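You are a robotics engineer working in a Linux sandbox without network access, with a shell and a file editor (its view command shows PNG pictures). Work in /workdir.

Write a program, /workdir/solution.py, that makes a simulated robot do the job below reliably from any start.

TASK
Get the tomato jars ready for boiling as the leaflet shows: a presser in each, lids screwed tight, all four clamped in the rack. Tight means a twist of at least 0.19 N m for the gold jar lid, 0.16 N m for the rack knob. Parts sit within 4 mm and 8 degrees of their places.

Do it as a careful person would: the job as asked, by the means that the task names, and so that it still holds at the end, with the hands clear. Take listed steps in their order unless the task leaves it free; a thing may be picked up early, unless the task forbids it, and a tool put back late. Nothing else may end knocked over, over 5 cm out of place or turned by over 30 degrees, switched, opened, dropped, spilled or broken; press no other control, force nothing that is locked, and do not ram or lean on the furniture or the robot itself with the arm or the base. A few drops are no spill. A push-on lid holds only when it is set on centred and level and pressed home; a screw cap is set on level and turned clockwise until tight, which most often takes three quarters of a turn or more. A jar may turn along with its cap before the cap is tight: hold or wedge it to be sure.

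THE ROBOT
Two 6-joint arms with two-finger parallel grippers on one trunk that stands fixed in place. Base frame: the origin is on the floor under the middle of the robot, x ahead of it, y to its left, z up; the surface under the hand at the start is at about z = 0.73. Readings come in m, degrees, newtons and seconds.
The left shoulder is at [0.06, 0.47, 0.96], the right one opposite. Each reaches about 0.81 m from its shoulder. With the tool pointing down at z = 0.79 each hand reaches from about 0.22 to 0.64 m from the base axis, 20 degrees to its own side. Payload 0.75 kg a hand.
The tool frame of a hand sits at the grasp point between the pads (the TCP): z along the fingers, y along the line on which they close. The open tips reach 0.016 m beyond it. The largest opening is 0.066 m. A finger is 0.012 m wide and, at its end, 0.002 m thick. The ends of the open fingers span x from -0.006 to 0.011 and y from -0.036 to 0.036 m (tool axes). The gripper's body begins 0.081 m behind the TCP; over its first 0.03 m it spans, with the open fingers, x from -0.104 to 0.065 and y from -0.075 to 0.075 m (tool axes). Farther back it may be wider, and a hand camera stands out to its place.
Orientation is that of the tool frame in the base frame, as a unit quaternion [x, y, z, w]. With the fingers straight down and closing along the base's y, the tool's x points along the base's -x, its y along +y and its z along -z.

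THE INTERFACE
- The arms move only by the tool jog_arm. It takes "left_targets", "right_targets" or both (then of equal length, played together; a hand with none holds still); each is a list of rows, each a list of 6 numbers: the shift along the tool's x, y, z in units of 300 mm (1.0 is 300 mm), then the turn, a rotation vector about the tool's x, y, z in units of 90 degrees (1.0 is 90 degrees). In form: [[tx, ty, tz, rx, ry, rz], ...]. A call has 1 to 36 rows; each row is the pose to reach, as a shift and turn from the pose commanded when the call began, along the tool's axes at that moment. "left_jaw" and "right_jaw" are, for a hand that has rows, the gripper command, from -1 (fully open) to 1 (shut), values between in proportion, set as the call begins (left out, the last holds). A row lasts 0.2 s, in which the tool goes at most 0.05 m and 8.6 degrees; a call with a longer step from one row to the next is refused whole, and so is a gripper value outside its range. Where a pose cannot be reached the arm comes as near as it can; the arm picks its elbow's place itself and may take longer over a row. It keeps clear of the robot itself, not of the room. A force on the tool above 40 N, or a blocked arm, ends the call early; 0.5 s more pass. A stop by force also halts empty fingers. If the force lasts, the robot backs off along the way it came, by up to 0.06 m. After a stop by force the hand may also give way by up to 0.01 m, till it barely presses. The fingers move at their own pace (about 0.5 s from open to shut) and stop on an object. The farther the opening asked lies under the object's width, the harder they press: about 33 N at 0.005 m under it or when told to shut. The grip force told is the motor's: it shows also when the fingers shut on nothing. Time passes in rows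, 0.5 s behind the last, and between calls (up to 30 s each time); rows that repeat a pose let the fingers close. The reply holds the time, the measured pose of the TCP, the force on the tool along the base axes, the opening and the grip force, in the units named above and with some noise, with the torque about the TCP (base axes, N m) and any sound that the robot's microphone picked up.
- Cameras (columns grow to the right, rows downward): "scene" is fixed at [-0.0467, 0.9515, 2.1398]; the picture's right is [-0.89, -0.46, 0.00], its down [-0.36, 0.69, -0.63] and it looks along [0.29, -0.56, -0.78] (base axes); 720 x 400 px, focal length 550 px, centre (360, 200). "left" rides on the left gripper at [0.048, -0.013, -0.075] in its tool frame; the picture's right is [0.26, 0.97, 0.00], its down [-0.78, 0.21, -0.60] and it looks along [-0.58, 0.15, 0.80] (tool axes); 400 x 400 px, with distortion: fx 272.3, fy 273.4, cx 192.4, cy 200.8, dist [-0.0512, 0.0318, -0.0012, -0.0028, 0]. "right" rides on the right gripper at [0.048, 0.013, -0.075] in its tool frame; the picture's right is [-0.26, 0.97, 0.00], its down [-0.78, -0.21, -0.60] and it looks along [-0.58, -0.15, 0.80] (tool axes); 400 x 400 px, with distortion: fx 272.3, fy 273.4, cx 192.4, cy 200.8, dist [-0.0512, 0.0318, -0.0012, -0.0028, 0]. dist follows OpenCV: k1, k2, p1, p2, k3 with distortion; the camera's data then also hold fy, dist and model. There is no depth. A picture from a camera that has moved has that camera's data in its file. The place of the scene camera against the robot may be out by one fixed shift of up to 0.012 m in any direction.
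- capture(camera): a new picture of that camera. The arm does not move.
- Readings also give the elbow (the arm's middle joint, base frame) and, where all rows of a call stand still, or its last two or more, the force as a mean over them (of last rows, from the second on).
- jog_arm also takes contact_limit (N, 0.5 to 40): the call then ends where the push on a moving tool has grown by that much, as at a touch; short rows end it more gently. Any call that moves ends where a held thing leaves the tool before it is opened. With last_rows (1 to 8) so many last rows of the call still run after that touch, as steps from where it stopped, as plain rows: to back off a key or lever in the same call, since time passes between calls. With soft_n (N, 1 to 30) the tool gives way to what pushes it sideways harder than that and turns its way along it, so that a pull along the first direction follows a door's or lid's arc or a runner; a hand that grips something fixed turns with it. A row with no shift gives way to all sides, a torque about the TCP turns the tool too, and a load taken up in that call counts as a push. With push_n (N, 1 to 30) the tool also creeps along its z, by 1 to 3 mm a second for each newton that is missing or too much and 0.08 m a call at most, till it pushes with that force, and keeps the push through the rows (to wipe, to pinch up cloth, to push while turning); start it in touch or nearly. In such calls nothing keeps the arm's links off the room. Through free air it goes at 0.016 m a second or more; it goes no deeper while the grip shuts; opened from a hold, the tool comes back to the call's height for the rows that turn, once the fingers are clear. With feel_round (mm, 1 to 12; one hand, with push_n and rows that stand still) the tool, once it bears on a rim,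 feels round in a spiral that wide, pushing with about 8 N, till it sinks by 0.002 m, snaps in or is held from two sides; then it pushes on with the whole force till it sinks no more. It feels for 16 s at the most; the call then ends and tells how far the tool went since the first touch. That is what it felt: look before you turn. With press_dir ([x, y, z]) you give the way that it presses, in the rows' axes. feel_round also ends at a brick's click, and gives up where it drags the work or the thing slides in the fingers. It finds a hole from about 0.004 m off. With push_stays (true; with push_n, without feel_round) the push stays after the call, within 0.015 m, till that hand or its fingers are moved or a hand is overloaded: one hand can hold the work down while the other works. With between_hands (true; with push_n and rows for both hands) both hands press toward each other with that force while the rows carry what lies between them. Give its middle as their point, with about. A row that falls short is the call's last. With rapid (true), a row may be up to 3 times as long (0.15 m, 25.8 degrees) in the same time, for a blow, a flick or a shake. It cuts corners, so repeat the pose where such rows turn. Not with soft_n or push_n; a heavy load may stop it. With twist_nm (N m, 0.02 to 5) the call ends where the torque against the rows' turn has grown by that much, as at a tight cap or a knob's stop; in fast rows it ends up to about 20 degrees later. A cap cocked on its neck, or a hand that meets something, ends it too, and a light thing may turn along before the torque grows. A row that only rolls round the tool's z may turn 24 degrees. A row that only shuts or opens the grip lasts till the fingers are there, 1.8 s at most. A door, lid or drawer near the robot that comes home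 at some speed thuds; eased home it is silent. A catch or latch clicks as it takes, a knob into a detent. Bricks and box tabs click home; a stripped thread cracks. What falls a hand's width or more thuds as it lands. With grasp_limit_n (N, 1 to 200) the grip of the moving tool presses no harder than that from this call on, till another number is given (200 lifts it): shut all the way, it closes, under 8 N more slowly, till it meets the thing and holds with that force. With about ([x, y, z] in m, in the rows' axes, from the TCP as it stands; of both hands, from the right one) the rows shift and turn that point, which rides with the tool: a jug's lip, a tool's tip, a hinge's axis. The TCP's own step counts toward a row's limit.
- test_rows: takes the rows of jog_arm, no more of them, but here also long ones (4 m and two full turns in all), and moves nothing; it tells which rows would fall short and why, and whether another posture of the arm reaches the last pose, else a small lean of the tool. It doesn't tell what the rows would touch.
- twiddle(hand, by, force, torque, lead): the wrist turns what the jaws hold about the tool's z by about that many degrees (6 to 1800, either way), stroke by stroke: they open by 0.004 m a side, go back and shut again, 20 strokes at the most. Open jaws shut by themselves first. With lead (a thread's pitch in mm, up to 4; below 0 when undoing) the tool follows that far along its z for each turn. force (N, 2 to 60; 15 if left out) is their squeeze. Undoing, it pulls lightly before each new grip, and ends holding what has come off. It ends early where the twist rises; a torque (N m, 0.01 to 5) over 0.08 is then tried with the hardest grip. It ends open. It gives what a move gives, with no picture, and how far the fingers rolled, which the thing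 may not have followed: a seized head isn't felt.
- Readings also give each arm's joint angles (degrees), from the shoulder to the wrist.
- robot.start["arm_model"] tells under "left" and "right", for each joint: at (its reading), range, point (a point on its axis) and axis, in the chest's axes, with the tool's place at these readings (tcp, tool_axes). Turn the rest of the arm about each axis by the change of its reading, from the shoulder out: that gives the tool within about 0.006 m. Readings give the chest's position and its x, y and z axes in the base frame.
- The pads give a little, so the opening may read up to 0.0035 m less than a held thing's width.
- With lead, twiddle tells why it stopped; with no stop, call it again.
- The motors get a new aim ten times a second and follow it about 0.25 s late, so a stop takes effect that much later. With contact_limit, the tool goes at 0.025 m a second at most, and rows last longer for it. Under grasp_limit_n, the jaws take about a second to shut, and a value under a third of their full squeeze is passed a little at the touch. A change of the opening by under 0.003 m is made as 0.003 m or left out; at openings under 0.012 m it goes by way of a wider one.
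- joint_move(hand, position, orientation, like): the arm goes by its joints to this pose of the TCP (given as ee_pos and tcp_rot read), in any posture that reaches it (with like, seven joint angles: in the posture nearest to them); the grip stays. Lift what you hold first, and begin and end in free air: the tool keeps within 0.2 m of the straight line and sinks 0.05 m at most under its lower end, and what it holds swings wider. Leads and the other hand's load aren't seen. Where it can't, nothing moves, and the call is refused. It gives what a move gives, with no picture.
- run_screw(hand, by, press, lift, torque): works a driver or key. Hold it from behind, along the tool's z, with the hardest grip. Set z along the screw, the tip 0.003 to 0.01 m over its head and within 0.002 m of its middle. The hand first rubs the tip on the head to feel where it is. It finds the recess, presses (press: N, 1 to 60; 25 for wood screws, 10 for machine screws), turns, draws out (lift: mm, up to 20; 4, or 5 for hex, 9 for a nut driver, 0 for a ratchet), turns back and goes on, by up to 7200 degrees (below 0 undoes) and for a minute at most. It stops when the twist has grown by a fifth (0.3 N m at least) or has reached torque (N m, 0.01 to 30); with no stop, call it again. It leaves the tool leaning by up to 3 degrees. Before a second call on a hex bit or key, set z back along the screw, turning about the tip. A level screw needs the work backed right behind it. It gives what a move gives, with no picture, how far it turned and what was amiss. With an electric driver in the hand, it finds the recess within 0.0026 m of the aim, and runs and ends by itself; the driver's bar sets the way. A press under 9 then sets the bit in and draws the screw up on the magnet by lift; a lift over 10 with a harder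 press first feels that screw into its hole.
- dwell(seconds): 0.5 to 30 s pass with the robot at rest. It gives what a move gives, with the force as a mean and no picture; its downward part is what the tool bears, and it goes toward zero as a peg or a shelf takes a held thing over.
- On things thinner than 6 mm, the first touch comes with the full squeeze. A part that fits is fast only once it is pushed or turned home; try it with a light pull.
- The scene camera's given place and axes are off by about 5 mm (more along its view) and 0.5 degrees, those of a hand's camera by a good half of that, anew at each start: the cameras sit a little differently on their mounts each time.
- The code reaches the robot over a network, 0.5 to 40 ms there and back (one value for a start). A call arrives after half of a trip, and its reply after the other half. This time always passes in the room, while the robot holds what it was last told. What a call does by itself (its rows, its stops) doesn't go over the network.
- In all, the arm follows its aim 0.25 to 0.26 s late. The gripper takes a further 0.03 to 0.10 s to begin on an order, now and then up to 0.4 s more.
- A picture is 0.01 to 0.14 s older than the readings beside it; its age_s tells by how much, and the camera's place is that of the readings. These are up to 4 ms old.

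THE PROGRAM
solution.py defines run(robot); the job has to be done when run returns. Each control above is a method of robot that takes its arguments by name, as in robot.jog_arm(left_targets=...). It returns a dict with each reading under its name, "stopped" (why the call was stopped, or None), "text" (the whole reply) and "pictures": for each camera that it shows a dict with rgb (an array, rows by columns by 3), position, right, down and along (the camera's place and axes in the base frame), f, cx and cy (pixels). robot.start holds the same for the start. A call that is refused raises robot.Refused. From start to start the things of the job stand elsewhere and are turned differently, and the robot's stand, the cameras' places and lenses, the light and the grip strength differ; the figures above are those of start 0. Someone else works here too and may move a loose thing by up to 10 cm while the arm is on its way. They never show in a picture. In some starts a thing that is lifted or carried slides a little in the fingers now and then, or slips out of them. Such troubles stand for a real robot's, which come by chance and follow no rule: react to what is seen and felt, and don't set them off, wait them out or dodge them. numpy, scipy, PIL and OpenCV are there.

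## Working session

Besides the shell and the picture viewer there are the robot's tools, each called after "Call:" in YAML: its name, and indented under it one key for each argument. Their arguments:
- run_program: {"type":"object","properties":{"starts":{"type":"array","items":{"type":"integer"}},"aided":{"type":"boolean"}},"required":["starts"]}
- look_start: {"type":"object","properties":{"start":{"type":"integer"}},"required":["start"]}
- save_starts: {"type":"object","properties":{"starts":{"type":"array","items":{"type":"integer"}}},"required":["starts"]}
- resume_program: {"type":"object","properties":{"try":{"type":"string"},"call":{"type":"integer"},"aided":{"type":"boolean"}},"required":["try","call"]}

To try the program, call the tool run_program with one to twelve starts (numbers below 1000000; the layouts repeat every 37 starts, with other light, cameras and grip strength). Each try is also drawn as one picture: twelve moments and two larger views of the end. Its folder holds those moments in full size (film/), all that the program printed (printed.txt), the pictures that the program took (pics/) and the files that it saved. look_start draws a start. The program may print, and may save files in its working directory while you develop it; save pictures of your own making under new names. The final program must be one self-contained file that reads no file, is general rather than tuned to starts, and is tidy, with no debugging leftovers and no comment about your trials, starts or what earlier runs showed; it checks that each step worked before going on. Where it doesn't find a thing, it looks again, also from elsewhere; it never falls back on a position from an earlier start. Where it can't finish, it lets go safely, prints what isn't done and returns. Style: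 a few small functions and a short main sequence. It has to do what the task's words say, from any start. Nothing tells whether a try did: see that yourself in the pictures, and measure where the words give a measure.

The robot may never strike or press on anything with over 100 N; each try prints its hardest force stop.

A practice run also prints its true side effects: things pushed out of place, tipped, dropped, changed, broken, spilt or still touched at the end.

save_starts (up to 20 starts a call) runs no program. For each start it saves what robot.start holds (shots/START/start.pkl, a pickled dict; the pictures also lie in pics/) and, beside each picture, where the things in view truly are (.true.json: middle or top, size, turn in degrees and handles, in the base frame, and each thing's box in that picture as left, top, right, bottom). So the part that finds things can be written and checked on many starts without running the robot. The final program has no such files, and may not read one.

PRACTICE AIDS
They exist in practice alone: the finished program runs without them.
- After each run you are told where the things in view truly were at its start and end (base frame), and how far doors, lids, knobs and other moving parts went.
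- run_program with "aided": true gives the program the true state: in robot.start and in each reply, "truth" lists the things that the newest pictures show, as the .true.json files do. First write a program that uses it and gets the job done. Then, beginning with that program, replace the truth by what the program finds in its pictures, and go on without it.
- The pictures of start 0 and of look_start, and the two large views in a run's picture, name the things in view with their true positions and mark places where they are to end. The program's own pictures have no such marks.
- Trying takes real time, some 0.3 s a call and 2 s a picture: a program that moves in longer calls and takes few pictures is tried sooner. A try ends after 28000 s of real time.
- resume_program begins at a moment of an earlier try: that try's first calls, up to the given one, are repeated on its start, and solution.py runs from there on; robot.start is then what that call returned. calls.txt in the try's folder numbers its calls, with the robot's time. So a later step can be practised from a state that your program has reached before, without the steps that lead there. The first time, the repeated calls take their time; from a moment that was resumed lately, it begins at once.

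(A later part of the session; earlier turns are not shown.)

```bash
cd /workdir && cat src/a_base.py src/b_arm.py src/c_view.py
```

```text
"""Get four tomato jars ready for boiling, in the order of the leaflet.

Each arm first calibrates itself on the grid of holes in the rack's floor, and the hand cameras
survey the table. The rack is slid to where both wrists can turn straight over it. Jars, pressers
and lids go in, the lids are screwed tight, and the clamp plate is screwed down with the knob.
Every step is checked by sight or feel; after a trouble the table is surveyed and the step repeated.
"""
import copy
from contextlib import suppress
from dataclasses import dataclass
from functools import cache

import cv2
import numpy as np
from scipy import ndimage
from scipy.optimize import least_squares
from scipy.spatial import cKDTree
from scipy.spatial.transform import Rotation

TABLE = 0.73
UP = np.array([0.0, 0.0, 1.0])


class Trouble(Exception):
    """A step did not work."""


class Stopped(Trouble):
    """A move ended early."""


# ---------------------------------------------------------------- geometry

def unit(v):
    return v / np.linalg.norm(v, axis=-1, keepdims=True)


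def turn(degrees):
    """Rotation matrix of a rotation vector in degrees."""
    return cv2.Rodrigues(np.radians(np.asarray(degrees, float)))[0]


def turn_of(rotation):
    """Rotation vector, in degrees, of a rotation matrix."""
    return np.degrees(Rotation.from_matrix(rotation).as_rotvec())


def pose(position=(0, 0, 0), rotation=np.eye(3)):
    result = np.eye(4)
    result[:3, :3], result[:3, 3] = rotation, position
    return result


def measured_pose(position, axes):
    u, _, vt = np.linalg.svd(np.transpose(axes))
    return pose(position, u @ vt)


def carry(frame, points):
    return np.asarray(points) @ frame[:3, :3].T + frame[:3, 3]


def shifted(frame, shift):
    return pose(frame[:3, 3] + shift, frame[:3, :3])


def difference(a, b):
    """Shift (m) and turn (degrees) that lead from pose b to pose a."""
    return np.r_[a[:3, 3] - b[:3, 3], turn_of(a[:3, :3] @ b[:3, :3].T)]


def pointing(yaw, lean=0.0, side=0.0):
    """Tool axes: fingers down, leaning toward the heading yaw and to its side."""
    return (turn([0, 0, yaw]) @ turn([0, -lean, 0]) @ turn([side, 0, 0])
            @ np.diag([-1.0, 1.0, -1.0]))


def heading(v):
    return np.degrees(np.arctan2(v[1], v[0]))


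def apart(a, b):
    return np.hypot(a[0] - b[0], a[1] - b[1])


# ---------------------------------------------------------------- arms

JOINTS = [0, 1, 3, 4, 5, 6]
WRIST = pose([0, 0, -0.2])
REACH = 0.593
LEAST_BEND = 18
FULL_GAP = 0.066
STICTION = np.array([0.25, 0.68, 0.35, 0.02, 0.08, 0.25])
SLACK = np.array([0.03, 0.08, 0.15, 0.12, 0.08, 0.25])
SAG = np.array([0, 2.1, 2.1, 0, 0, 0])
STIFFNESS = np.array([1, 4.8, 4.8, 1.4, 1, 0.43])


class Arm:
    """One arm. Poses are true poses: the readings corrected by self.errors."""

    def __init__(self, robot, name):
        self.robot, self.name = robot, name
        model, chest = robot.start["arm_model"][name], robot.start["chest position"]
        self.zero = np.array(model["at"])[JOINTS]
        self.limits = np.array(model["range"])[JOINTS]
        self.pivots = np.array(model["point"])[JOINTS] + chest
        self.axes = unit(np.array(model["axis"])[JOINTS])
        self.mirror = np.sign(self.axes[0, 2])
        self.tool = measured_pose(np.add(model["tcp"], chest), model["tool_axes"])
        self.given_mount = np.linalg.inv(self.tool) @ camera_pose(robot.start["pictures"][name])
        self.errors, self.frame = np.zeros(15), np.eye(4)
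        self.side, self.table_tone = np.zeros(6), np.zeros(3)
        self.load, self.held, self.missed = None, None, []
        self.running_torque, self.caution = np.inf, 0
        self.read(robot.start)
        self.relax()

    def chain(self, q):
        """Read pose of the tool and its Jacobian (m and degrees per degree)."""
        frame, axes, pivots = np.eye(4), [], []
        for axis, pivot, angle in zip(self.axes, self.pivots, q - self.zero):
            axes.append(frame[:3, :3] @ axis)
            pivots.append(carry(frame, pivot))
            rotation = turn(axis * angle)
            frame = frame @ pose(pivot - rotation @ pivot, rotation)
        frame = frame @ self.tool
        levers = np.radians(np.cross(axes, frame[:3, 3] - pivots))
        return frame, np.c_[levers, axes].T

    def solve(self, goal, q):
        """Joint readings at which the read pose is goal."""
        weights = np.array([300.0] * 3 + [1.0] * 3)
        for _ in range(50):
            frame, jacobian = self.chain(q)
            miss = difference(goal, frame) * weights
            if np.abs(miss).max() < 2e-3:
                return q
            step = np.linalg.lstsq(jacobian * weights[:, None], miss, rcond=1e-4)[0]
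            q = q + step * min(1, 15 / np.abs(step).max())
        raise Trouble(f"a pose is out of the {self.name} arm's reach")

    def stand(self, errors):
        middle = np.array([0.3, 0, TABLE])
        tilt = turn([errors[13], errors[14], 0])
        return self.frame @ pose(middle - tilt @ middle + UP * errors[12] / 1000, tilt)

    def mount(self, errors):
        return pose(self.given_mount[:3, 3] + errors[6:9] / 1000,
                    turn(errors[9:12]) @ self.given_mount[:3, :3])

    def pose_at(self, q, errors):
        return self.stand(errors) @ self.chain(q + errors[:6])[0]

    @property
    def pose(self):
        return self.pose_at(self.q, self.errors)

    @property
    def shoulder(self):
        return carry(self.stand(self.errors), self.pivots[1])

    def joints_for(self, goal, q):
        offsets = self.errors[:6]
        return self.solve(np.linalg.inv(self.stand(self.errors)) @ goal, q + offsets) - offsets

    def stretch(self, goal):
        return np.linalg.norm((goal @ WRIST)[:3, 3] - self.shoulder)

    def bearing(self, goal):
        return heading((goal @ WRIST)[:3, 3] - self.shoulder)

    def roll(self, goal):
        """About how far the hand is turned from facing away from the shoulder."""
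        return (self.bearing(goal) - heading(-goal[:3, 0]) + 180) % 360 - 180

    def posture(self, goal):
        guess = [self.mirror * self.bearing(goal), 10, 90, 0, 70, self.mirror * self.roll(goal)]
        return self.joints_for(goal, np.array(guess))

    def reaches(self, goal):
        if not 0.22 < self.stretch(goal) < REACH or abs(self.bearing(goal)) > 90:
            return False
        try:
            q = self.posture(goal)
        except Trouble:
            return False
        low, high = self.limits.T
        return q[4] > LEAST_BEND and abs(q[3]) < 90 and np.all((q > low + 4) & (q < high - 4))

    def strain(self, goal):
        """How awkward a pose is: stretched, rolled, tipped sideways, or like one that the arm has missed."""
        alike = [np.abs(difference(goal, each) / np.repeat([0.05, 25], 3)).max() < 1 for each in self.missed]
        return (150 * max(self.stretch(goal) - 0.55, 0) + abs(self.roll(goal)) / 60
                + 20 * goal[2, 1] ** 2 + 10 * sum(alike))

    def rolled(self, goal, angle):
        """The goal, turned about the fingers so that the last joint stands at that clockwise angle."""
        return self.pose_at(np.r_[self.posture(goal)[:5], self.mirror * angle], self.errors)

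    def sag(self, q):
        frame, jacobian = self.chain(q)
        wrist_rise = jacobian[2] + np.radians(np.cross(jacobian[3:].T, -0.2 * frame[:3, 2]))[:, 2]
        return SAG * np.degrees(wrist_rise)

    def read(self, reply):
        """Take the joint readings, refined by the finer reading of the tool's position."""
        q = np.array(reply[self.name + "_joint angles"])[JOINTS]
        frame, jacobian = self.chain(q)
        levers, miss = jacobian[:3], reply[self.name + "_ee_pos"] - frame[:3, 3]
        self.q = q + levers.T @ np.linalg.solve(levers @ levers.T + 4e-6 * np.eye(3), miss)
        self.reply, self.gap = reply, reply[self.name + "_finger_gap"]

    def jog(self, rows, gap=None, **options):
        options[self.name + "_targets"] = np.asarray(rows, float).tolist()
        if gap is not None:
            options[self.name + "_jaw"] = float(np.clip(1 - 2 * gap / FULL_GAP, -1, 1))
        self.read(self.robot.jog_arm(**options))
        return self.reply["stopped"]

    def send(self, commands, **options):
        """Play joint commands as rows; tell why the arm stopped, if it did."""
        for first in range(0, len(commands), 36):
            origin = np.linalg.inv(self.chain(self.command)[0])
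            steps = [origin @ self.chain(c)[0] for c in commands[first:first + 36]]
            self.command = commands[first:first + 36][-1]
            stopped = self.jog([np.r_[s[:3, 3] / 0.3, turn_of(s[:3, :3]) / 90] for s in steps], **options)
            if stopped:
                self.command = self.q
                return stopped
        return None

    def way(self, q, goal):
        """Joint readings from q to goal. The wrist goes straight and the hand swings about the
        vertical, unless the wrist would have to straighten for that."""
        start, joints = self.pose_at(q, self.errors), [q]
        swing = UP * (self.bearing(goal) - self.roll(goal) - self.bearing(start) + self.roll(start))
        tilt = turn_of(turn(-swing) @ goal[:3, :3] @ start[:3, :3].T)
        first, last = (start @ WRIST)[:3, 3], (goal @ WRIST)[:3, 3]
        for share in np.linspace(0, 1, 25)[1:]:
            wrist = pose(first + share * (last - first), turn(share * swing) @ turn(share * tilt) @ start[:3, :3])
            joints.append(self.joints_for(wrist @ np.linalg.inv(WRIST), joints[-1]))
            if joints[-1][4] < LEAST_BEND / 2:
                log("  by joints")
                return np.linspace(q, self.posture(goal), 25)
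        dip = min(start[2, 3], goal[2, 3]) - min(self.pose_at(j, self.errors)[2, 3] for j in joints)
        if dip > 0.01: log("  dip", round(dip * 1000), round(min(start[2, 3], goal[2, 3]) * 1000))
        return np.array(joints)

    def path(self, goal, speed):
        """The way to goal as rows of at most that many metres, eased at both ends."""
        joints = self.way(self.q, goal)
        poses = [self.chain(q)[0] for q in joints]
        steps = np.array([difference(a, b) for a, b in zip(poses, poses[1:])]).reshape(-1, 2, 3)
        rows = np.max(np.linalg.norm(steps, axis=2) / [speed, 6]) * len(steps)
        share = np.linspace(0, 1, int(1.5 * rows) + 3)
        eased = share ** 2 * (3 - 2 * share) * len(steps)
        return np.transpose([np.interp(eased, np.arange(len(joints)), column) for column in joints.T])

    def follow(self, joints, **options):
        """Go along joint readings, leading each joint by its friction and its sag."""
        moving = np.ptp(joints, axis=0) > SLACK
        side, commands = self.side, []
        for last, q in zip(joints, joints[1:]):
            side = np.where(moving & (np.abs(q - last) > 0.005), np.sign(q - last), side)
            commands.append(q + self.sag(q) + side * STICTION * np.where(moving, 1, 0.4))
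        easing = np.linspace(self.command, commands[0], int(np.abs(commands[0] - self.command).max() / 1.5) + 2)
        stopped = self.send([*easing[1:-1], *commands, commands[-1]], **options)
        self.side = side
        if not stopped:
            self.command = self.command + (self.q - joints[-1]) * moving
        return stopped

    def glide(self, goal, speed=0.03, **options):
        return self.follow(self.path(goal, speed), **options)

    def nudge(self, shift):
        """A small level shift by the waist and the wrist alone, which stick the least."""
        levers = self.chain(self.q)[1][:2] * [1, 0, 0, 0.5, 1, 0]
        change = np.linalg.lstsq(levers, shift[:2], rcond=None)[0] * [1, 0, 0, 0.5, 1, 0]
        return self.follow(np.linspace(self.q, self.q + change, 4))

    def move(self, goal, within=0.003, **options):
        """Glide to goal and trim until the tool is within about that level distance of it."""
        stopped = self.glide(goal, **options)
        for enough in within + 0.002 * np.linspace(0, 1, 11) ** 2:
            if stopped:
                raise Stopped(f"the {self.name} arm was stopped: {stopped}")
            miss = difference(goal, self.pose)
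            level, slack = np.hypot(*miss[:2]), max(enough, 0.0025)
            if level > 1.5 * slack or abs(miss[2]) > slack or np.linalg.norm(miss[3:]) > 500 * slack:
                stopped = self.glide(goal, speed=0.004 + level / 2)
            elif level > enough:
                stopped = self.nudge(0.8 * miss[:3])
            else:
                return
        if stopped or np.linalg.norm(difference(goal, self.pose)[:3]) > within + 0.004:
            self.missed.append(goal)
            raise Trouble(f"the {self.name} arm does not get where it should")

    def rise(self, height):
        self.move(shifted(self.pose, UP * max(height - self.pose[2, 3], 0.002)), within=0.01, speed=0.02)

    def bear(self, force):
        """Push what the fingers touch by that much more force (base axes)."""
        command = self.command + np.degrees(self.chain(self.q)[1][:3]).T @ force / STIFFNESS
        if self.send([*np.linspace(self.command, command, 4)[1:], *[command] * 4]):
            raise Stopped(f"the {self.name} arm pressed too hard")

    def press(self, force):
        """Press down until what the fingers touch bears that force."""
        for _ in range(3):
            miss = force - self.reply[self.name + "_ft_force"][2]
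            if miss > 1.2:
                self.bear(-miss * UP)

    def twist(self, angle):
        """Roll the hand clockwise and tell the torque that it then bears."""
        angles = np.linspace(0, angle, int(np.ceil(abs(angle) / 8)) + 1)[1:]
        if self.send(self.command + np.outer(angles, [0, 0, 0, 0, 0, self.mirror])):
            raise Stopped(f"the {self.name} arm was stopped while it turned")
        return self.reply[self.name + "_torque"][2]

    def relax(self):
        self.command = self.q + self.sag(self.q)

    def grip(self, gap, rows=3, **options):
        self.jog(np.zeros((rows, 6)), gap, **options)
        return self.gap

    def look(self):
        return View(self, self.robot.capture(camera=self.name)["pictures"][self.name])


# ---------------------------------------------------------------- pictures

# Edges of a finger that stand out against the scene (mm, tool axes, y outward from the pad).
FINGER_EDGES = np.array([[[7.87, 1.0, 19.8], [13.99, 13.11, -9.38]],
                         [[-6.0, 1.3, 2.1], [-15.29, 3.9, -23.91]],
                         [[1.0, 0.0, 16.0], [6.6, 0.0, 16.0]]])
# Sections of a finger (z, x from and to, y from and to), and boxes round the rest of the hand.
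FINGER_SECTIONS = np.array([[16.5, -2.5, 10, -0.5, 3], [-10, -11.5, 15, 1, 14.5],
                            [-30, -19, 20, 3, 22], [-48, -27, 27, 6, 29]])
FINGER_HULL = np.array([[x, y, z] for z, *sides in FINGER_SECTIONS for x in sides[:2] for y in sides[2:]])
HAND_BLOCKS = [((31, -37, -106), (82, 37, -58)), ((-32, -80, -100), (32, 80, -70)),
               ((-118, -42, -160), (-30, 42, -80))]
COLOUR_AXES = np.array([[0.33, 0.33, 0.33], [1, -1, 0], [0.5, 0.5, -1]])


def camera_pose(picture):
    return measured_pose(picture["position"], [picture["right"], picture["down"], picture["along"]])


def on_finger(points, gap, side):
    return (np.asarray(points) / 1000 + [0, gap / 2, 0]) * [1, side, 1]


class View:
    """A picture of a hand's camera, with the means to measure in it."""

    def __init__(self, arm, picture):
        self.arm, self.gap, self.rgb = arm, arm.gap, picture["rgb"]
        self.matrix = np.array([[picture["f"], 0, picture["cx"]],
                                [0, picture.get("fy", picture["f"]), picture["cy"]], [0, 0, 1]])
        self.dist = np.array(picture.get("dist", np.zeros(5)), float)
        self.colours = cv2.GaussianBlur(np.float32(self.rgb @ COLOUR_AXES.T), (0, 0), 0.7)
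        self.q = arm.solve(camera_pose(picture) @ np.linalg.inv(arm.given_mount), arm.q)
        self.place()

    def place(self):
        self.tool = self.arm.pose_at(self.q, self.arm.errors)
        self.camera = self.tool @ self.arm.mount(self.arm.errors)
        fingers = [carry(self.tool, on_finger(FINGER_HULL, self.gap, side)) for side in (-1, 1)]
        self.free = cv2.erode(self.beside(fingers), np.ones((7, 7), np.uint8), borderValue=0)

    def beside(self, bodies):
        """Mask of the pixels that these clouds of points leave uncovered."""
        mask = np.ones(self.rgb.shape[:2], np.uint8)
        for points in bodies:
            cv2.fillConvexPoly(mask, cv2.convexHull(np.int32(np.clip(self.pixels(points), -9999, 9999))), 0)
        return mask

    def without(self, bodies):
        view = copy.copy(self)
        view.free = self.free & self.beside(bodies)
        return view

    def pixels(self, points, camera=None):
        camera = self.camera if camera is None else camera
        local = (points - camera[:3, 3]) @ camera[:3, :3]
        depth = np.maximum(local[..., 2], 1e-4)
        x, y = local[..., 0] / depth, local[..., 1] / depth
        r2 = np.minimum(x * x + y * y, 2)
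        k1, k2, p1, p2, k3 = self.dist
        scale = 1 + r2 * (k1 + r2 * (k2 + r2 * k3))
        bent = np.stack([x * scale + 2 * p1 * x * y + p2 * (r2 + 2 * x * x),
                         y * scale + 2 * p2 * x * y + p1 * (r2 + 2 * y * y)], -1)
        return bent * np.diag(self.matrix)[:2] + self.matrix[:2, 2]

    def sample(self, image, pixels, smooth=cv2.INTER_LINEAR):
        grid = np.clip(pixels, -9, 999).astype(np.float32)
        return cv2.remap(image, grid[..., 0], grid[..., 1], smooth)

    def sees(self, pixels):
        return self.sample(self.free, np.reshape(pixels, (1, -1, 2)), cv2.INTER_NEAREST)[0] > 0


def brightening(view, pixels, normals, reach):
    """Where the picture brightens most along each normal, and by how much."""
    steps = np.arange(-reach - 1, reach + 1.1, 0.5)
    grey = cv2.GaussianBlur(view.rgb.mean(2).astype(np.float32), (0, 0), 0.7)
    profiles = view.sample(grey, pixels[:, None] + steps[:, None] * normals[:, None], cv2.INTER_CUBIC)
    slope = profiles[:, 2:] - profiles[:, :-2]
    best, each = slope[:, 1:-1].argmax(1) + 1, np.arange(len(slope))
    a, b, c = slope[each, best - 1], slope[each, best], slope[each, best + 1]
    offset = steps[best + 1] + np.clip(0.25 * (a - c) / np.minimum(a - 2 * b + c, -1e-6), -0.5, 0.5)
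    return pixels + offset[:, None] * normals, b


def normals_of(curve):
    return unit(np.gradient(curve, axis=0)[:, ::-1] * [1, -1])


def finger_edges(view, reach):
    """Points on the fingers' edges, with where the picture shows them."""
    mount, found = view.arm.mount(view.arm.errors), []
    for side in (-1, 1):
        middle = view.pixels(on_finger([0, 8, -5], view.gap, side), mount)
        for (first, last), count in zip(FINGER_EDGES, (8, 8, 3)):
            points = on_finger(np.linspace(first, last, count), view.gap, side)
            pixels = view.pixels(points, mount)
            normals = normals_of(pixels)
            normals *= np.sign(np.sum((pixels - middle) * normals, 1))[:, None]
            seen, contrast = brightening(view, pixels, normals, reach)
            keep = (contrast > 8) & (np.abs(seen - 200) < 195 - reach).all(1)
            found.append(np.c_[points, seen, normals][keep])
    return np.concatenate(found)
```

```bash
cd /workdir && cat src/e_things.py src/g_handling.py
```

```text
# ---------------------------------------------------------------- the loose things

@dataclass(frozen=True)
class Kind:
    """A kind of round thing. Heights count from its foot, along its axis."""
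    name: str
    body: tuple         # radius and top of the cylinders that it is made of, the widest first
    rings: tuple        # radius and height (or heights, far and near) of the circles that show on it
    colour: tuple       # log red/green, log blue/green and log green, against the table's
    spread: tuple       # of that colour
    width: float        # of the part that is gripped
    grip_height: float  # of the middle of the grip
    grip_depth: float   # of that point along the fingers
    lean: int           # how far the hand may lean as it puts the thing in its seat
    entry: float = 0    # height of its foot over the table where it meets its seat
    seat: float = 0     # and where it comes to rest
    wall: float = 0     # how far a wall of its colour shows below the first circle

    @property
    def radius(self):
        return self.body[0][0]

    @property
    def height(self):
        return self.body[-1][1]

    @property
    def leans(self):
        return range(-20, self.lean + 1, 4)


RACK = Kind("rack", ((0.102, 0.008), (0.097, 0.032), (0.005, 0.127)), ((0.102, 0.008),),
            (0.13, 0.09, -0.1), (0.08, 0.08, 0.6), 0.008, 0.097, 0.006, 48)
JAR = Kind("jar", ((0.0285, 0.064), (0.0247, 0.0825)), ((0.0265, 0.059), (0.022, 0.0823)),
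           (0.95, -0.25, -1.1), (0.3, 0.35, 0.9), 0.057, 0.055, 0.009, 48, 0.032, 0.0075, wall=0.0535)
PRESSER = Kind("presser", ((0.02, 0.003), (0.006, 0.017)), ((0.0201, 0.003, 0.0015), (0.0057, 0.017)),
               (0.13, 0.065, 0.25), (0.08, 0.08, 0.4), 0.012, 0.012, 0.0105, 24, 0.089, 0.068)
LID = Kind("lid", ((0.028, 0.012),), ((0.0281, 0.0108),),
           (0.32, -0.8, -0.4), (0.2, 0.35, 1.0), 0.056, 0.0075, 0.011, 24, 0.089, 0.083)
PLATE = Kind("clamp plate", ((0.058, 0.003), (0.012, 0.021)), ((0.0581, 0.003), (0.0043, 0.021)),
             (0.13, 0.09, -0.05), (0.08, 0.08, 0.5), 0.024, 0.014, 0.009, 32, 0.127, 0.091)
KNOB = Kind("knob", ((0.018, 0.02),), ((0.0176, 0.02), (0.0176, 0.02, 0.004), (0.0041, 0.02)),
            (0.13, 0.11, -1.0), (0.11, 0.14, 0.7), 0.035, 0.012, 0.009, 24, 0.127, 0.12)

CELL = 0.002
MAP = np.stack(np.meshgrid(np.arange(0.1, 0.82, CELL), np.arange(-0.62, 0.62, CELL), indexing="ij"), -1)


def ring(count):
    angles = np.linspace(0, 2 * np.pi, count, endpoint=False)
    return np.c_[np.cos(angles), np.sin(angles), np.zeros(count)]


def tones(view):
    red, green, blue = np.log(cv2.GaussianBlur(view.rgb.astype(np.float32), (0, 0), 1) + 4).transpose(2, 0, 1)
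    return np.dstack([red - green, blue - green, green])


def table_tone(views):
    """The colour of the table, which is the greenest thing in the views."""
    seen = np.concatenate([tones(view)[view.free > 0] for view in views])
    seen = seen[seen[:, 2] > 4.3]
    return np.median(seen[seen[:, 0] < np.percentile(seen[:, 0], 8) + 0.05], 0)


def likeness(view, kind):
    """How well each pixel's colour suits that kind, from 0 to 1."""
    squares = np.sum(((tones(view) - view.arm.table_tone - kind.colour) / kind.spread) ** 2, 2)
    return (1 / (1 + squares ** 3)).astype(np.float32)


def tint(kind, views, place):
    """How well the colour of the face of a thing at that place suits its kind, from 0 to 1."""
    radius, top = kind.rings[0][:2]
    points, values = carry(place, np.r_[0.8 * ring(24), 0.55 * ring(24)] * radius + UP * (top - kind.wall / 4)), [0]
    for view in views:
        pixels = view.pixels(points)
        values.extend(view.sample(likeness(view, kind), pixels[None])[0][view.sees(pixels)])
    return np.mean(values)


def disc(radius):
    line = np.arange(-int(radius / CELL), int(radius / CELL) + 1) * CELL
    return np.uint8(np.hypot(line, line[:, None]) <= radius)


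def map_at(height):
    return np.dstack([MAP, np.full(MAP.shape[:2], height)])


def standing_out(view, kind, level):
    """For each place on the map: how much a disc of that kind's size and colour stands out
    from its surroundings there, and how well the view shows the place."""
    radius, top = kind.rings[0][:2]
    like, scores, shown = likeness(view, kind), [], 1
    inner, middle, outer = (np.float32(disc(each)) for each in (0.85 * radius, radius + 0.004, radius + 0.012))
    for height in {top, top - kind.wall / 2, top - kind.wall}:
        pixels = view.pixels(map_at(level + height))
        free = view.sample(view.free, pixels, cv2.INTER_NEAREST).astype(np.float32)
        both = np.dstack([view.sample(like, pixels) * free, free])
        inside = cv2.filter2D(both, -1, inner)
        around = cv2.filter2D(both, -1, outer) - cv2.filter2D(both, -1, middle)
        scores.append(inside[..., 0] / (inside[..., 1] + 1) - around[..., 0] / (np.abs(around[..., 1]) + 1))
        shown = np.minimum(shown, (inside[..., 1] + around[..., 1]) / (inner.sum() + outer.sum() - middle.sum()))
    steep = unit(view.camera[:3, 3] - map_at(TABLE))[..., 2]
    return np.mean(scores, 0), np.clip(2.5 * shown - 1.5, 0, 1) * np.clip(3 * steep - 1.5, 0, 1)


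def candidates(views, kind, level):
    """Places at that level where the views show something like that kind, the likeliest first."""
    scores, weights = np.array([standing_out(view, kind, level) for view in views]).swapaxes(0, 1)
    merged = (scores * weights).sum(0) / (weights.sum(0) + 0.1)
    merged = cv2.GaussianBlur(merged, (0, 0), 1.5)
    places = []
    while merged.max() > 0.25 and len(places) < 16:
        best = MAP[np.unravel_index(merged.argmax(), merged.shape)]
        places.append(np.r_[best, level])
        merged[np.linalg.norm(MAP - best, axis=2) < 1.8 * kind.radius] = 0
    return places


def circle(eye, radius, *heights, whole=True):
    """Points and tangents of a circle, or of its part that faces the eye."""
    spokes = ring(int(24 + 1600 * radius))
    near = spokes @ eye > radius
    points = spokes * radius + np.where(near, heights[-1], heights[0])[:, None] * UP
    return np.c_[points, np.cross(UP, spokes)][near | whole]


def flanks(eye, radius, low, high):
    """Points and tangents of a cylinder's two outlines."""
    distance, lines = np.hypot(*eye[:2]), []
    for side in (-1, 1) if distance > 1.5 * radius else ():
        spoke = turn(UP * (heading(eye) + side * np.degrees(np.arccos(radius / distance))))[:, 0]
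        lines += [np.r_[spoke * radius + UP * height, side * UP] for height in np.arange(high, low, -0.004)]
    return np.reshape(lines, (-1, 6))


def contour(kind, place, view):
    """Points on the thing's visible edges, and the edges' directions, in its own axes."""
    eye = carry(np.linalg.inv(place), view.camera[:3, 3])
    parts = [circle(eye, *each) for each in kind.rings]
    if kind is JAR:
        (radius, top), (neck, mouth) = kind.rings[0], kind.body[1]
        bottom = top - kind.wall
        if place[2, 2] < 0.7 or eye[2] - top < 0.5 * np.hypot(*eye[:2]):
            parts = [circle(eye, radius, top, whole=eye[2] > top), circle(eye, radius, bottom, whole=eye[2] < bottom),
                     circle(eye, neck, mouth, whole=eye[2] > 2 * mouth)]
            parts += [flanks(eye, neck, kind.body[0][1], mouth - 0.002)] * 2
        parts.append(flanks(eye, radius, bottom, top - 0.004))
    return np.hsplit(np.concatenate(parts), 2)


def edges(view, kind, place, reach):
    """Points of the contour, their normals in the picture, the strongest change of colour
    within reach pixels of each, and its strength."""
    points, tangents = contour(kind, place, view)
    pixels = view.pixels(carry(place, points))
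    normals = unit((view.pixels(carry(place, points + 1e-4 * tangents)) - pixels)[:, ::-1] * [1, -1])
    free = view.sees(pixels + reach * normals) & view.sees(pixels - reach * normals)
    steps = np.arange(-reach - 1.5, reach + 1.6, 0.5)
    profiles = view.sample(view.colours, pixels[:, None] + steps[:, None] * normals[:, None], cv2.INTER_CUBIC)
    slope = np.linalg.norm(profiles[:, 4:] - profiles[:, :-4], axis=2)
    best = (np.sqrt(slope) * np.exp(-0.3 * (steps[2:-2] / reach) ** 2))[:, 1:-1].argmax(1) + 1
    a, b, c = (slope[np.arange(len(slope)), best + k] for k in (-1, 0, 1))
    offset = steps[best + 2] + np.clip(0.25 * (a - c) / np.minimum(a - 2 * b + c, -1e-6), -0.5, 0.5)
    return points[free], normals[free], (pixels + offset[:, None] * normals)[free], b[free]


def fit(kind, views, guess, spread, axes=np.eye(3), starts=1):
    """Fit a thing's pose to its edges in the views. spread tells how far the guess may be off:
    three shifts (mm) and two turns (degrees) about the grip's middle, in the given axes.
    Returns the pose and the share of the contour that the pictures bear out."""
    middle, spread = carry(guess, UP * kind.grip_height), np.r_[spread, 0.1]

    def placed(x):
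        rotation = turn(axes @ [x[3], x[4], 0])
        return pose(middle - rotation @ middle + axes @ x[:3] / 1000, rotation) @ guess

    def misses(x, found):
        place = placed(x)
        return np.concatenate([np.sum((view.pixels(carry(place, points)) - seen) * normals, 1) + x[5]
                               for view, (points, normals, seen, _) in zip(views, found)])

    def settle(x, reaches):
        for reach in reaches:
            found = [edges(view, kind, placed(x), reach) for view in views]
            strength, miss = np.concatenate([each[3] for each in found]), misses(x, found)
            slopes = np.array([misses(x + 0.01 * step, found) - miss for step in np.eye(6)]) / 0.01
            for _ in range(4):
                trust = np.clip(strength / 15, 0, 1) / (1 + (miss / (0.25 * reach)) ** 2) / max(0.7, 0.3 * reach) ** 2
                step = -np.linalg.solve(slopes * trust @ slopes.T + np.diag(spread ** -2),
                                        slopes * trust @ miss + x / spread ** 2)
                x, miss = x + step, miss + step @ slopes
        borne = np.clip(strength / 6 - 0.4, 0, 1) * np.exp(-0.5 * miss ** 2)
        return x, borne.sum() / max(len(borne), 30 * len(views[:2]))

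    tries = [settle(np.zeros(6), (4, 2, 2, 2))] + [
        settle(x * spread * (n > 0), (10, 7, 4, 2, 2))
        for n, x in enumerate(np.random.default_rng(0).normal(size=(starts, 6)))]
    x, support = max(tries, key=lambda each: each[1] - 0.005 * np.sum((each[0] / spread) ** 2))
    return placed(x), support


# ---------------------------------------------------------------- picking and putting

MARGINS, MARGIN_MERITS = (0.002, 0.004, 0.008, 0.012), np.array([5, 5, 3, 2])
OVER_ALL = TABLE + RACK.height + 0.018
PAD_MIDDLE = 0.003


def opening(kind, play=0.014):
    return min(kind.width + play, FULL_GAP)


def widened(heights):
    return [cv2.dilate(heights, disc(margin)) for margin in MARGINS]


def sinking(heights, tool, points):
    """How deep the points of a hand at that pose are in the map."""
    points = carry(tool, points)
    return np.max(heights[cells(points)] - points[:, 2])


def hold(kind, lean):
    """Pose of a gripped thing in the tool's axes."""
    axes = pointing(0, lean)
    return np.linalg.inv(pose(UP * kind.grip_height - axes @ [PAD_MIDDLE, 0, kind.grip_depth], axes))


def best_turn(arm, maps, place, held, gap):
    """Of the tool poses that have the held thing at place, the roomiest and easiest, and its merit."""
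    options = []
    for yaw in range(0, 360, 8):
        tool = place @ pose(rotation=turn(UP * yaw)) @ np.linalg.inv(held)
        high = shifted(tool, UP * max(OVER_ALL - place[2, 3], 0.03))
        if arm.stretch(high) < REACH and abs(arm.roll(tool)) < 160:
            depths = np.array([sinking(each, tool, hand_points(gap)) for each in maps])
            if depths[0] < 0.004:
                options.append((MARGIN_MERITS @ (depths < 0.001) - arm.strain(tool), tool, high))
    for merit, tool, high in sorted(options, key=lambda each: -each[0]):
        if arm.reaches(tool) and arm.reaches(high):
            return merit, tool
    return -np.inf, None


def maps_around(bench, thing, point):
    """Maps of what the hand must avoid at that point: all but the thing and the stack it goes on."""
    stack = [each for each in (bench.rack, *bench.packed.values()) if apart(each.foot, point) < 0.012]
    return widened(bench.heights([thing, *stack]))


def plan_grasp(bench, arm, thing, target, leans):
    """Tool pose for a grip that suits both the thing's pose and the target pose, or None."""
    here, there = (maps_around(bench, thing, place[:3, 3]) for place in (thing.place, target))
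    kind, best = thing.kind, (-np.inf, None)
    for lean in leans:
        merit, tool = best_turn(arm, here, thing.place, hold(kind, lean), opening(kind))
        if tool is not None:
            merit += best_turn(arm, there, target, hold(kind, lean), opening(kind, 0.007))[0] - abs(lean) / 8
        if merit > best[0]:
            best = merit, tool
    log("  plan", np.array([best[0], 0 if best[1] is None else np.degrees(np.arccos(min(1, -best[1][:3, 2] @ thing.place[:3, 2])))]))
    return best[1]


def travel(bench, arm, goal, **options):
    """Go to goal, no higher than needed to pass over everything."""
    points = hand_points(FULL_GAP if arm.load is None else opening(arm.load.kind))
    if arm.load:
        points = np.r_[points, carry(arm.held, body_points(arm.load.kind)[::3])]
    heights = cv2.dilate(bench.heights([arm.load]), disc(0.014))
    high = [shifted(end, UP * (max(arm.pose[2, 3], goal[2, 3]) - end[2, 3])) for end in (arm.pose, goal)]
    poses = [arm.pose_at(q, arm.errors) for q in arm.way(arm.joints_for(high[0], arm.q), high[1])]
    level = high[0][2, 3] + max(sinking(heights, each, points) for each in poses) + 0.012
    if arm.pose[2, 3] < level - 0.002:
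        arm.rise(level)
    if goal[2, 3] < level:
        arm.move(shifted(goal, UP * (level - goal[2, 3])), within=0.004, speed=0.02)
    arm.move(goal, speed=0.02, **options)


def pick(bench, arm, thing, tool):
    """Close in on the thing with a last look, and grip it."""
    kind, held = thing.kind, np.linalg.inv(tool) @ thing.place
    clear = (UP if thing.fallen else thing.place[:3, 2]) * (kind.height - kind.grip_height + 0.02)
    travel(bench, arm, shifted(tool, clear), within=0.001)
    view = arm.look()
    if not (measure_rack(bench, [view]) if kind is RACK else refit(thing, [view], UNMOVED)):
        raise Trouble(f"a {kind.name} is no longer where it was")
    tool = shifted(tool, carry(thing.place, UP * kind.grip_height) - carry(tool @ held, UP * kind.grip_height))
    arm.move(shifted(tool, clear * 0.7), within=0.0008, speed=0.005, gap=opening(kind))
    arm.move(tool, within=0.001, speed=0.008)
    if not -0.004 < arm.grip(0) - kind.width < 0.002:
        raise Trouble(f"the grip on a {kind.name} failed")
    gripped = np.linalg.inv(arm.pose) @ thing.place
    arm.load, arm.held = thing, pose(gripped[:3, 3] * [1, 0, 1], gripped[:3, :3])
    log("  gripped", round(arm.gap * 1000, 1), carry(arm.held, UP * kind.grip_height) * 1000)


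def check_hold(arm):
    """See how the load sits in the fingers now."""
    kind, view = arm.load.kind, arm.look()
    if abs(arm.gap - kind.width) > 0.004:
        raise Trouble(f"a {kind.name} slipped out of the fingers")
    place, support = fit(kind, [view], view.tool @ arm.held, (3, 0.4, 3, 1, 5), view.tool[:3, :3], starts=24)
    held = np.linalg.inv(view.tool) @ place
    log("  held", difference(held, arm.held) * [1000, 1000, 1000, 1, 1, 1], round(support, 2))
    if support > 0.5:
        arm.held = held


def hover(bench, arm, target, height):
    """Bring the load's foot that high over the target, upright. Returns the tool's pose for the target."""
    maps, gap = maps_around(bench, arm.load, target), opening(arm.load.kind, 0.007)
    for look in range(3):
        _, tool = best_turn(arm, maps, pose(target), arm.held, gap)
        if tool is None:
            raise Trouble(f"the {arm.name} arm cannot put a {arm.load.kind.name} there")
        if look == 0:
            travel(bench, arm, shifted(tool, UP * height), within=0.002)
        check_hold(arm)
        load = arm.pose @ arm.held
        righting = turn(np.degrees(np.cross(load[:3, 2], UP)))
        tool = pose(target, righting @ load[:3, :3]) @ np.linalg.inv(arm.held)
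        if Thing(arm.load.kind, load).tilt < 3:
            break
        arm.move(shifted(tool, UP * height), within=0.002, speed=0.01)
    return tool


def lower(arm, height, overshoot):
    """Lower the load straight down until its foot is at that height; tell how far it stays above."""
    foot = (arm.pose @ arm.held)[2, 3]
    arm.glide(shifted(arm.pose, UP * (height - overshoot - foot)), speed=0.003)
    return (arm.pose @ arm.held)[2, 3] - height


def release(arm):
    thing, arm.load = arm.load, None
    arm.grip(opening(thing.kind, 0.007))
    arm.rise(max(SAFE_HEIGHT, arm.pose[2, 3] + 0.04))
    return thing


def room_in(heights):
    """Map of how far it is to anything but bare table."""
    return cv2.distanceTransform(np.uint8(heights < TABLE + 0.001), cv2.DIST_L2, cv2.DIST_MASK_PRECISE) * CELL


def free_spot(bench, thing, near, margin, without=()):
    """The place on the bare table nearest to near that has that margin round the thing."""
    roomy = room_in(bench.heights([thing, *bench.packed.values(), *without])) > thing.kind.radius + margin
    if not roomy.any():
        raise Trouble("there is no room on the table")
    return np.r_[MAP[roomy][np.linalg.norm(MAP[roomy] - near[:2], axis=1).argmin()], TABLE]


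def side_spot(bench, arm, thing):
    return free_spot(bench, thing, WORK_SPOT - [0, 0.27 * arm.mirror, 0], 0.035)


def set_down(bench, arm, spot):
    arm.move(shifted(hover(bench, arm, spot, 0.015), UP * 0.008), within=0.002, speed=0.005)
    lower(arm, spot[2], 0.003)
    release(arm).place = pose(spot)


def lay_down(bench, arm, target):
    _, tool = best_turn(arm, maps_around(bench, arm.load, target[:3, 3]), target, arm.held, opening(JAR, 0.007))
    if tool is None:
        raise Trouble("a fallen jar cannot be turned round")
    travel(bench, arm, shifted(tool, UP * 0.01))
    arm.glide(shifted(tool, UP * -0.002), speed=0.003)
    release(arm).place = target


def set_aside(bench, arm, thing, for_other=False):
    """Stand a thing on the bare table, where this arm or the other has it easy. A fallen jar
    that no grip can stand up is laid down another way round instead."""
    near, far = side_spot(bench, arm, thing), free_spot(bench, thing, FAR_SPOT, 0.035)
    for spot in [far] if for_other else [near, far]:
        tool = plan_grasp(bench, arm, thing, pose(spot), range(-52, 61, 4))
        if tool is not None:
            pick(bench, arm, thing, tool)
            return set_down(bench, arm, spot)
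    for spot, swing in ((far, 0), (far, 35), (far, -35), (near, -90), (near, 90)) if thing.fallen else ():
        target = lying(spot, heading(arm.shoulder - spot) + swing)
        tool = plan_grasp(bench, arm, thing, target, np.r_[-130:-49:10, 50:131:10])
        if tool is not None:
            pick(bench, arm, thing, tool)
            return lay_down(bench, arm, target)
    raise Trouble(f"a {thing.kind.name} cannot be gripped where it is")


def insert(arm, seat):
    """Let the load into its seat, feeling for the way in if it catches on the edge."""
    kind = arm.load.kind
    entry = TABLE + kind.entry
    if lower(arm, entry - 0.006, 0.003) > 0.0035:
        log("  caught", (arm.pose @ arm.held)[:3, 3] * 1000)
        arm.jog(np.zeros((10, 6)), push_n=8, feel_round=4, press_dir=(-arm.pose[2, :3]).tolist())
        arm.relax()
        check_hold(arm)
        load = Thing(kind, arm.pose @ arm.held)
        if load.foot[2] > entry - 0.0025 or load.tilt > 7:
            raise Trouble(f"a {kind.name} does not go into its seat")
    if kind.entry - kind.seat > 0.01 and lower(arm, seat[2], 0.003) > 0.005:
        raise Trouble(f"a {kind.name} does not go all the way down")
    log("  down", ((arm.pose @ arm.held)[:3, 3] - seat) * 1000, arm.reply[arm.name + "_ft_force"])
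```

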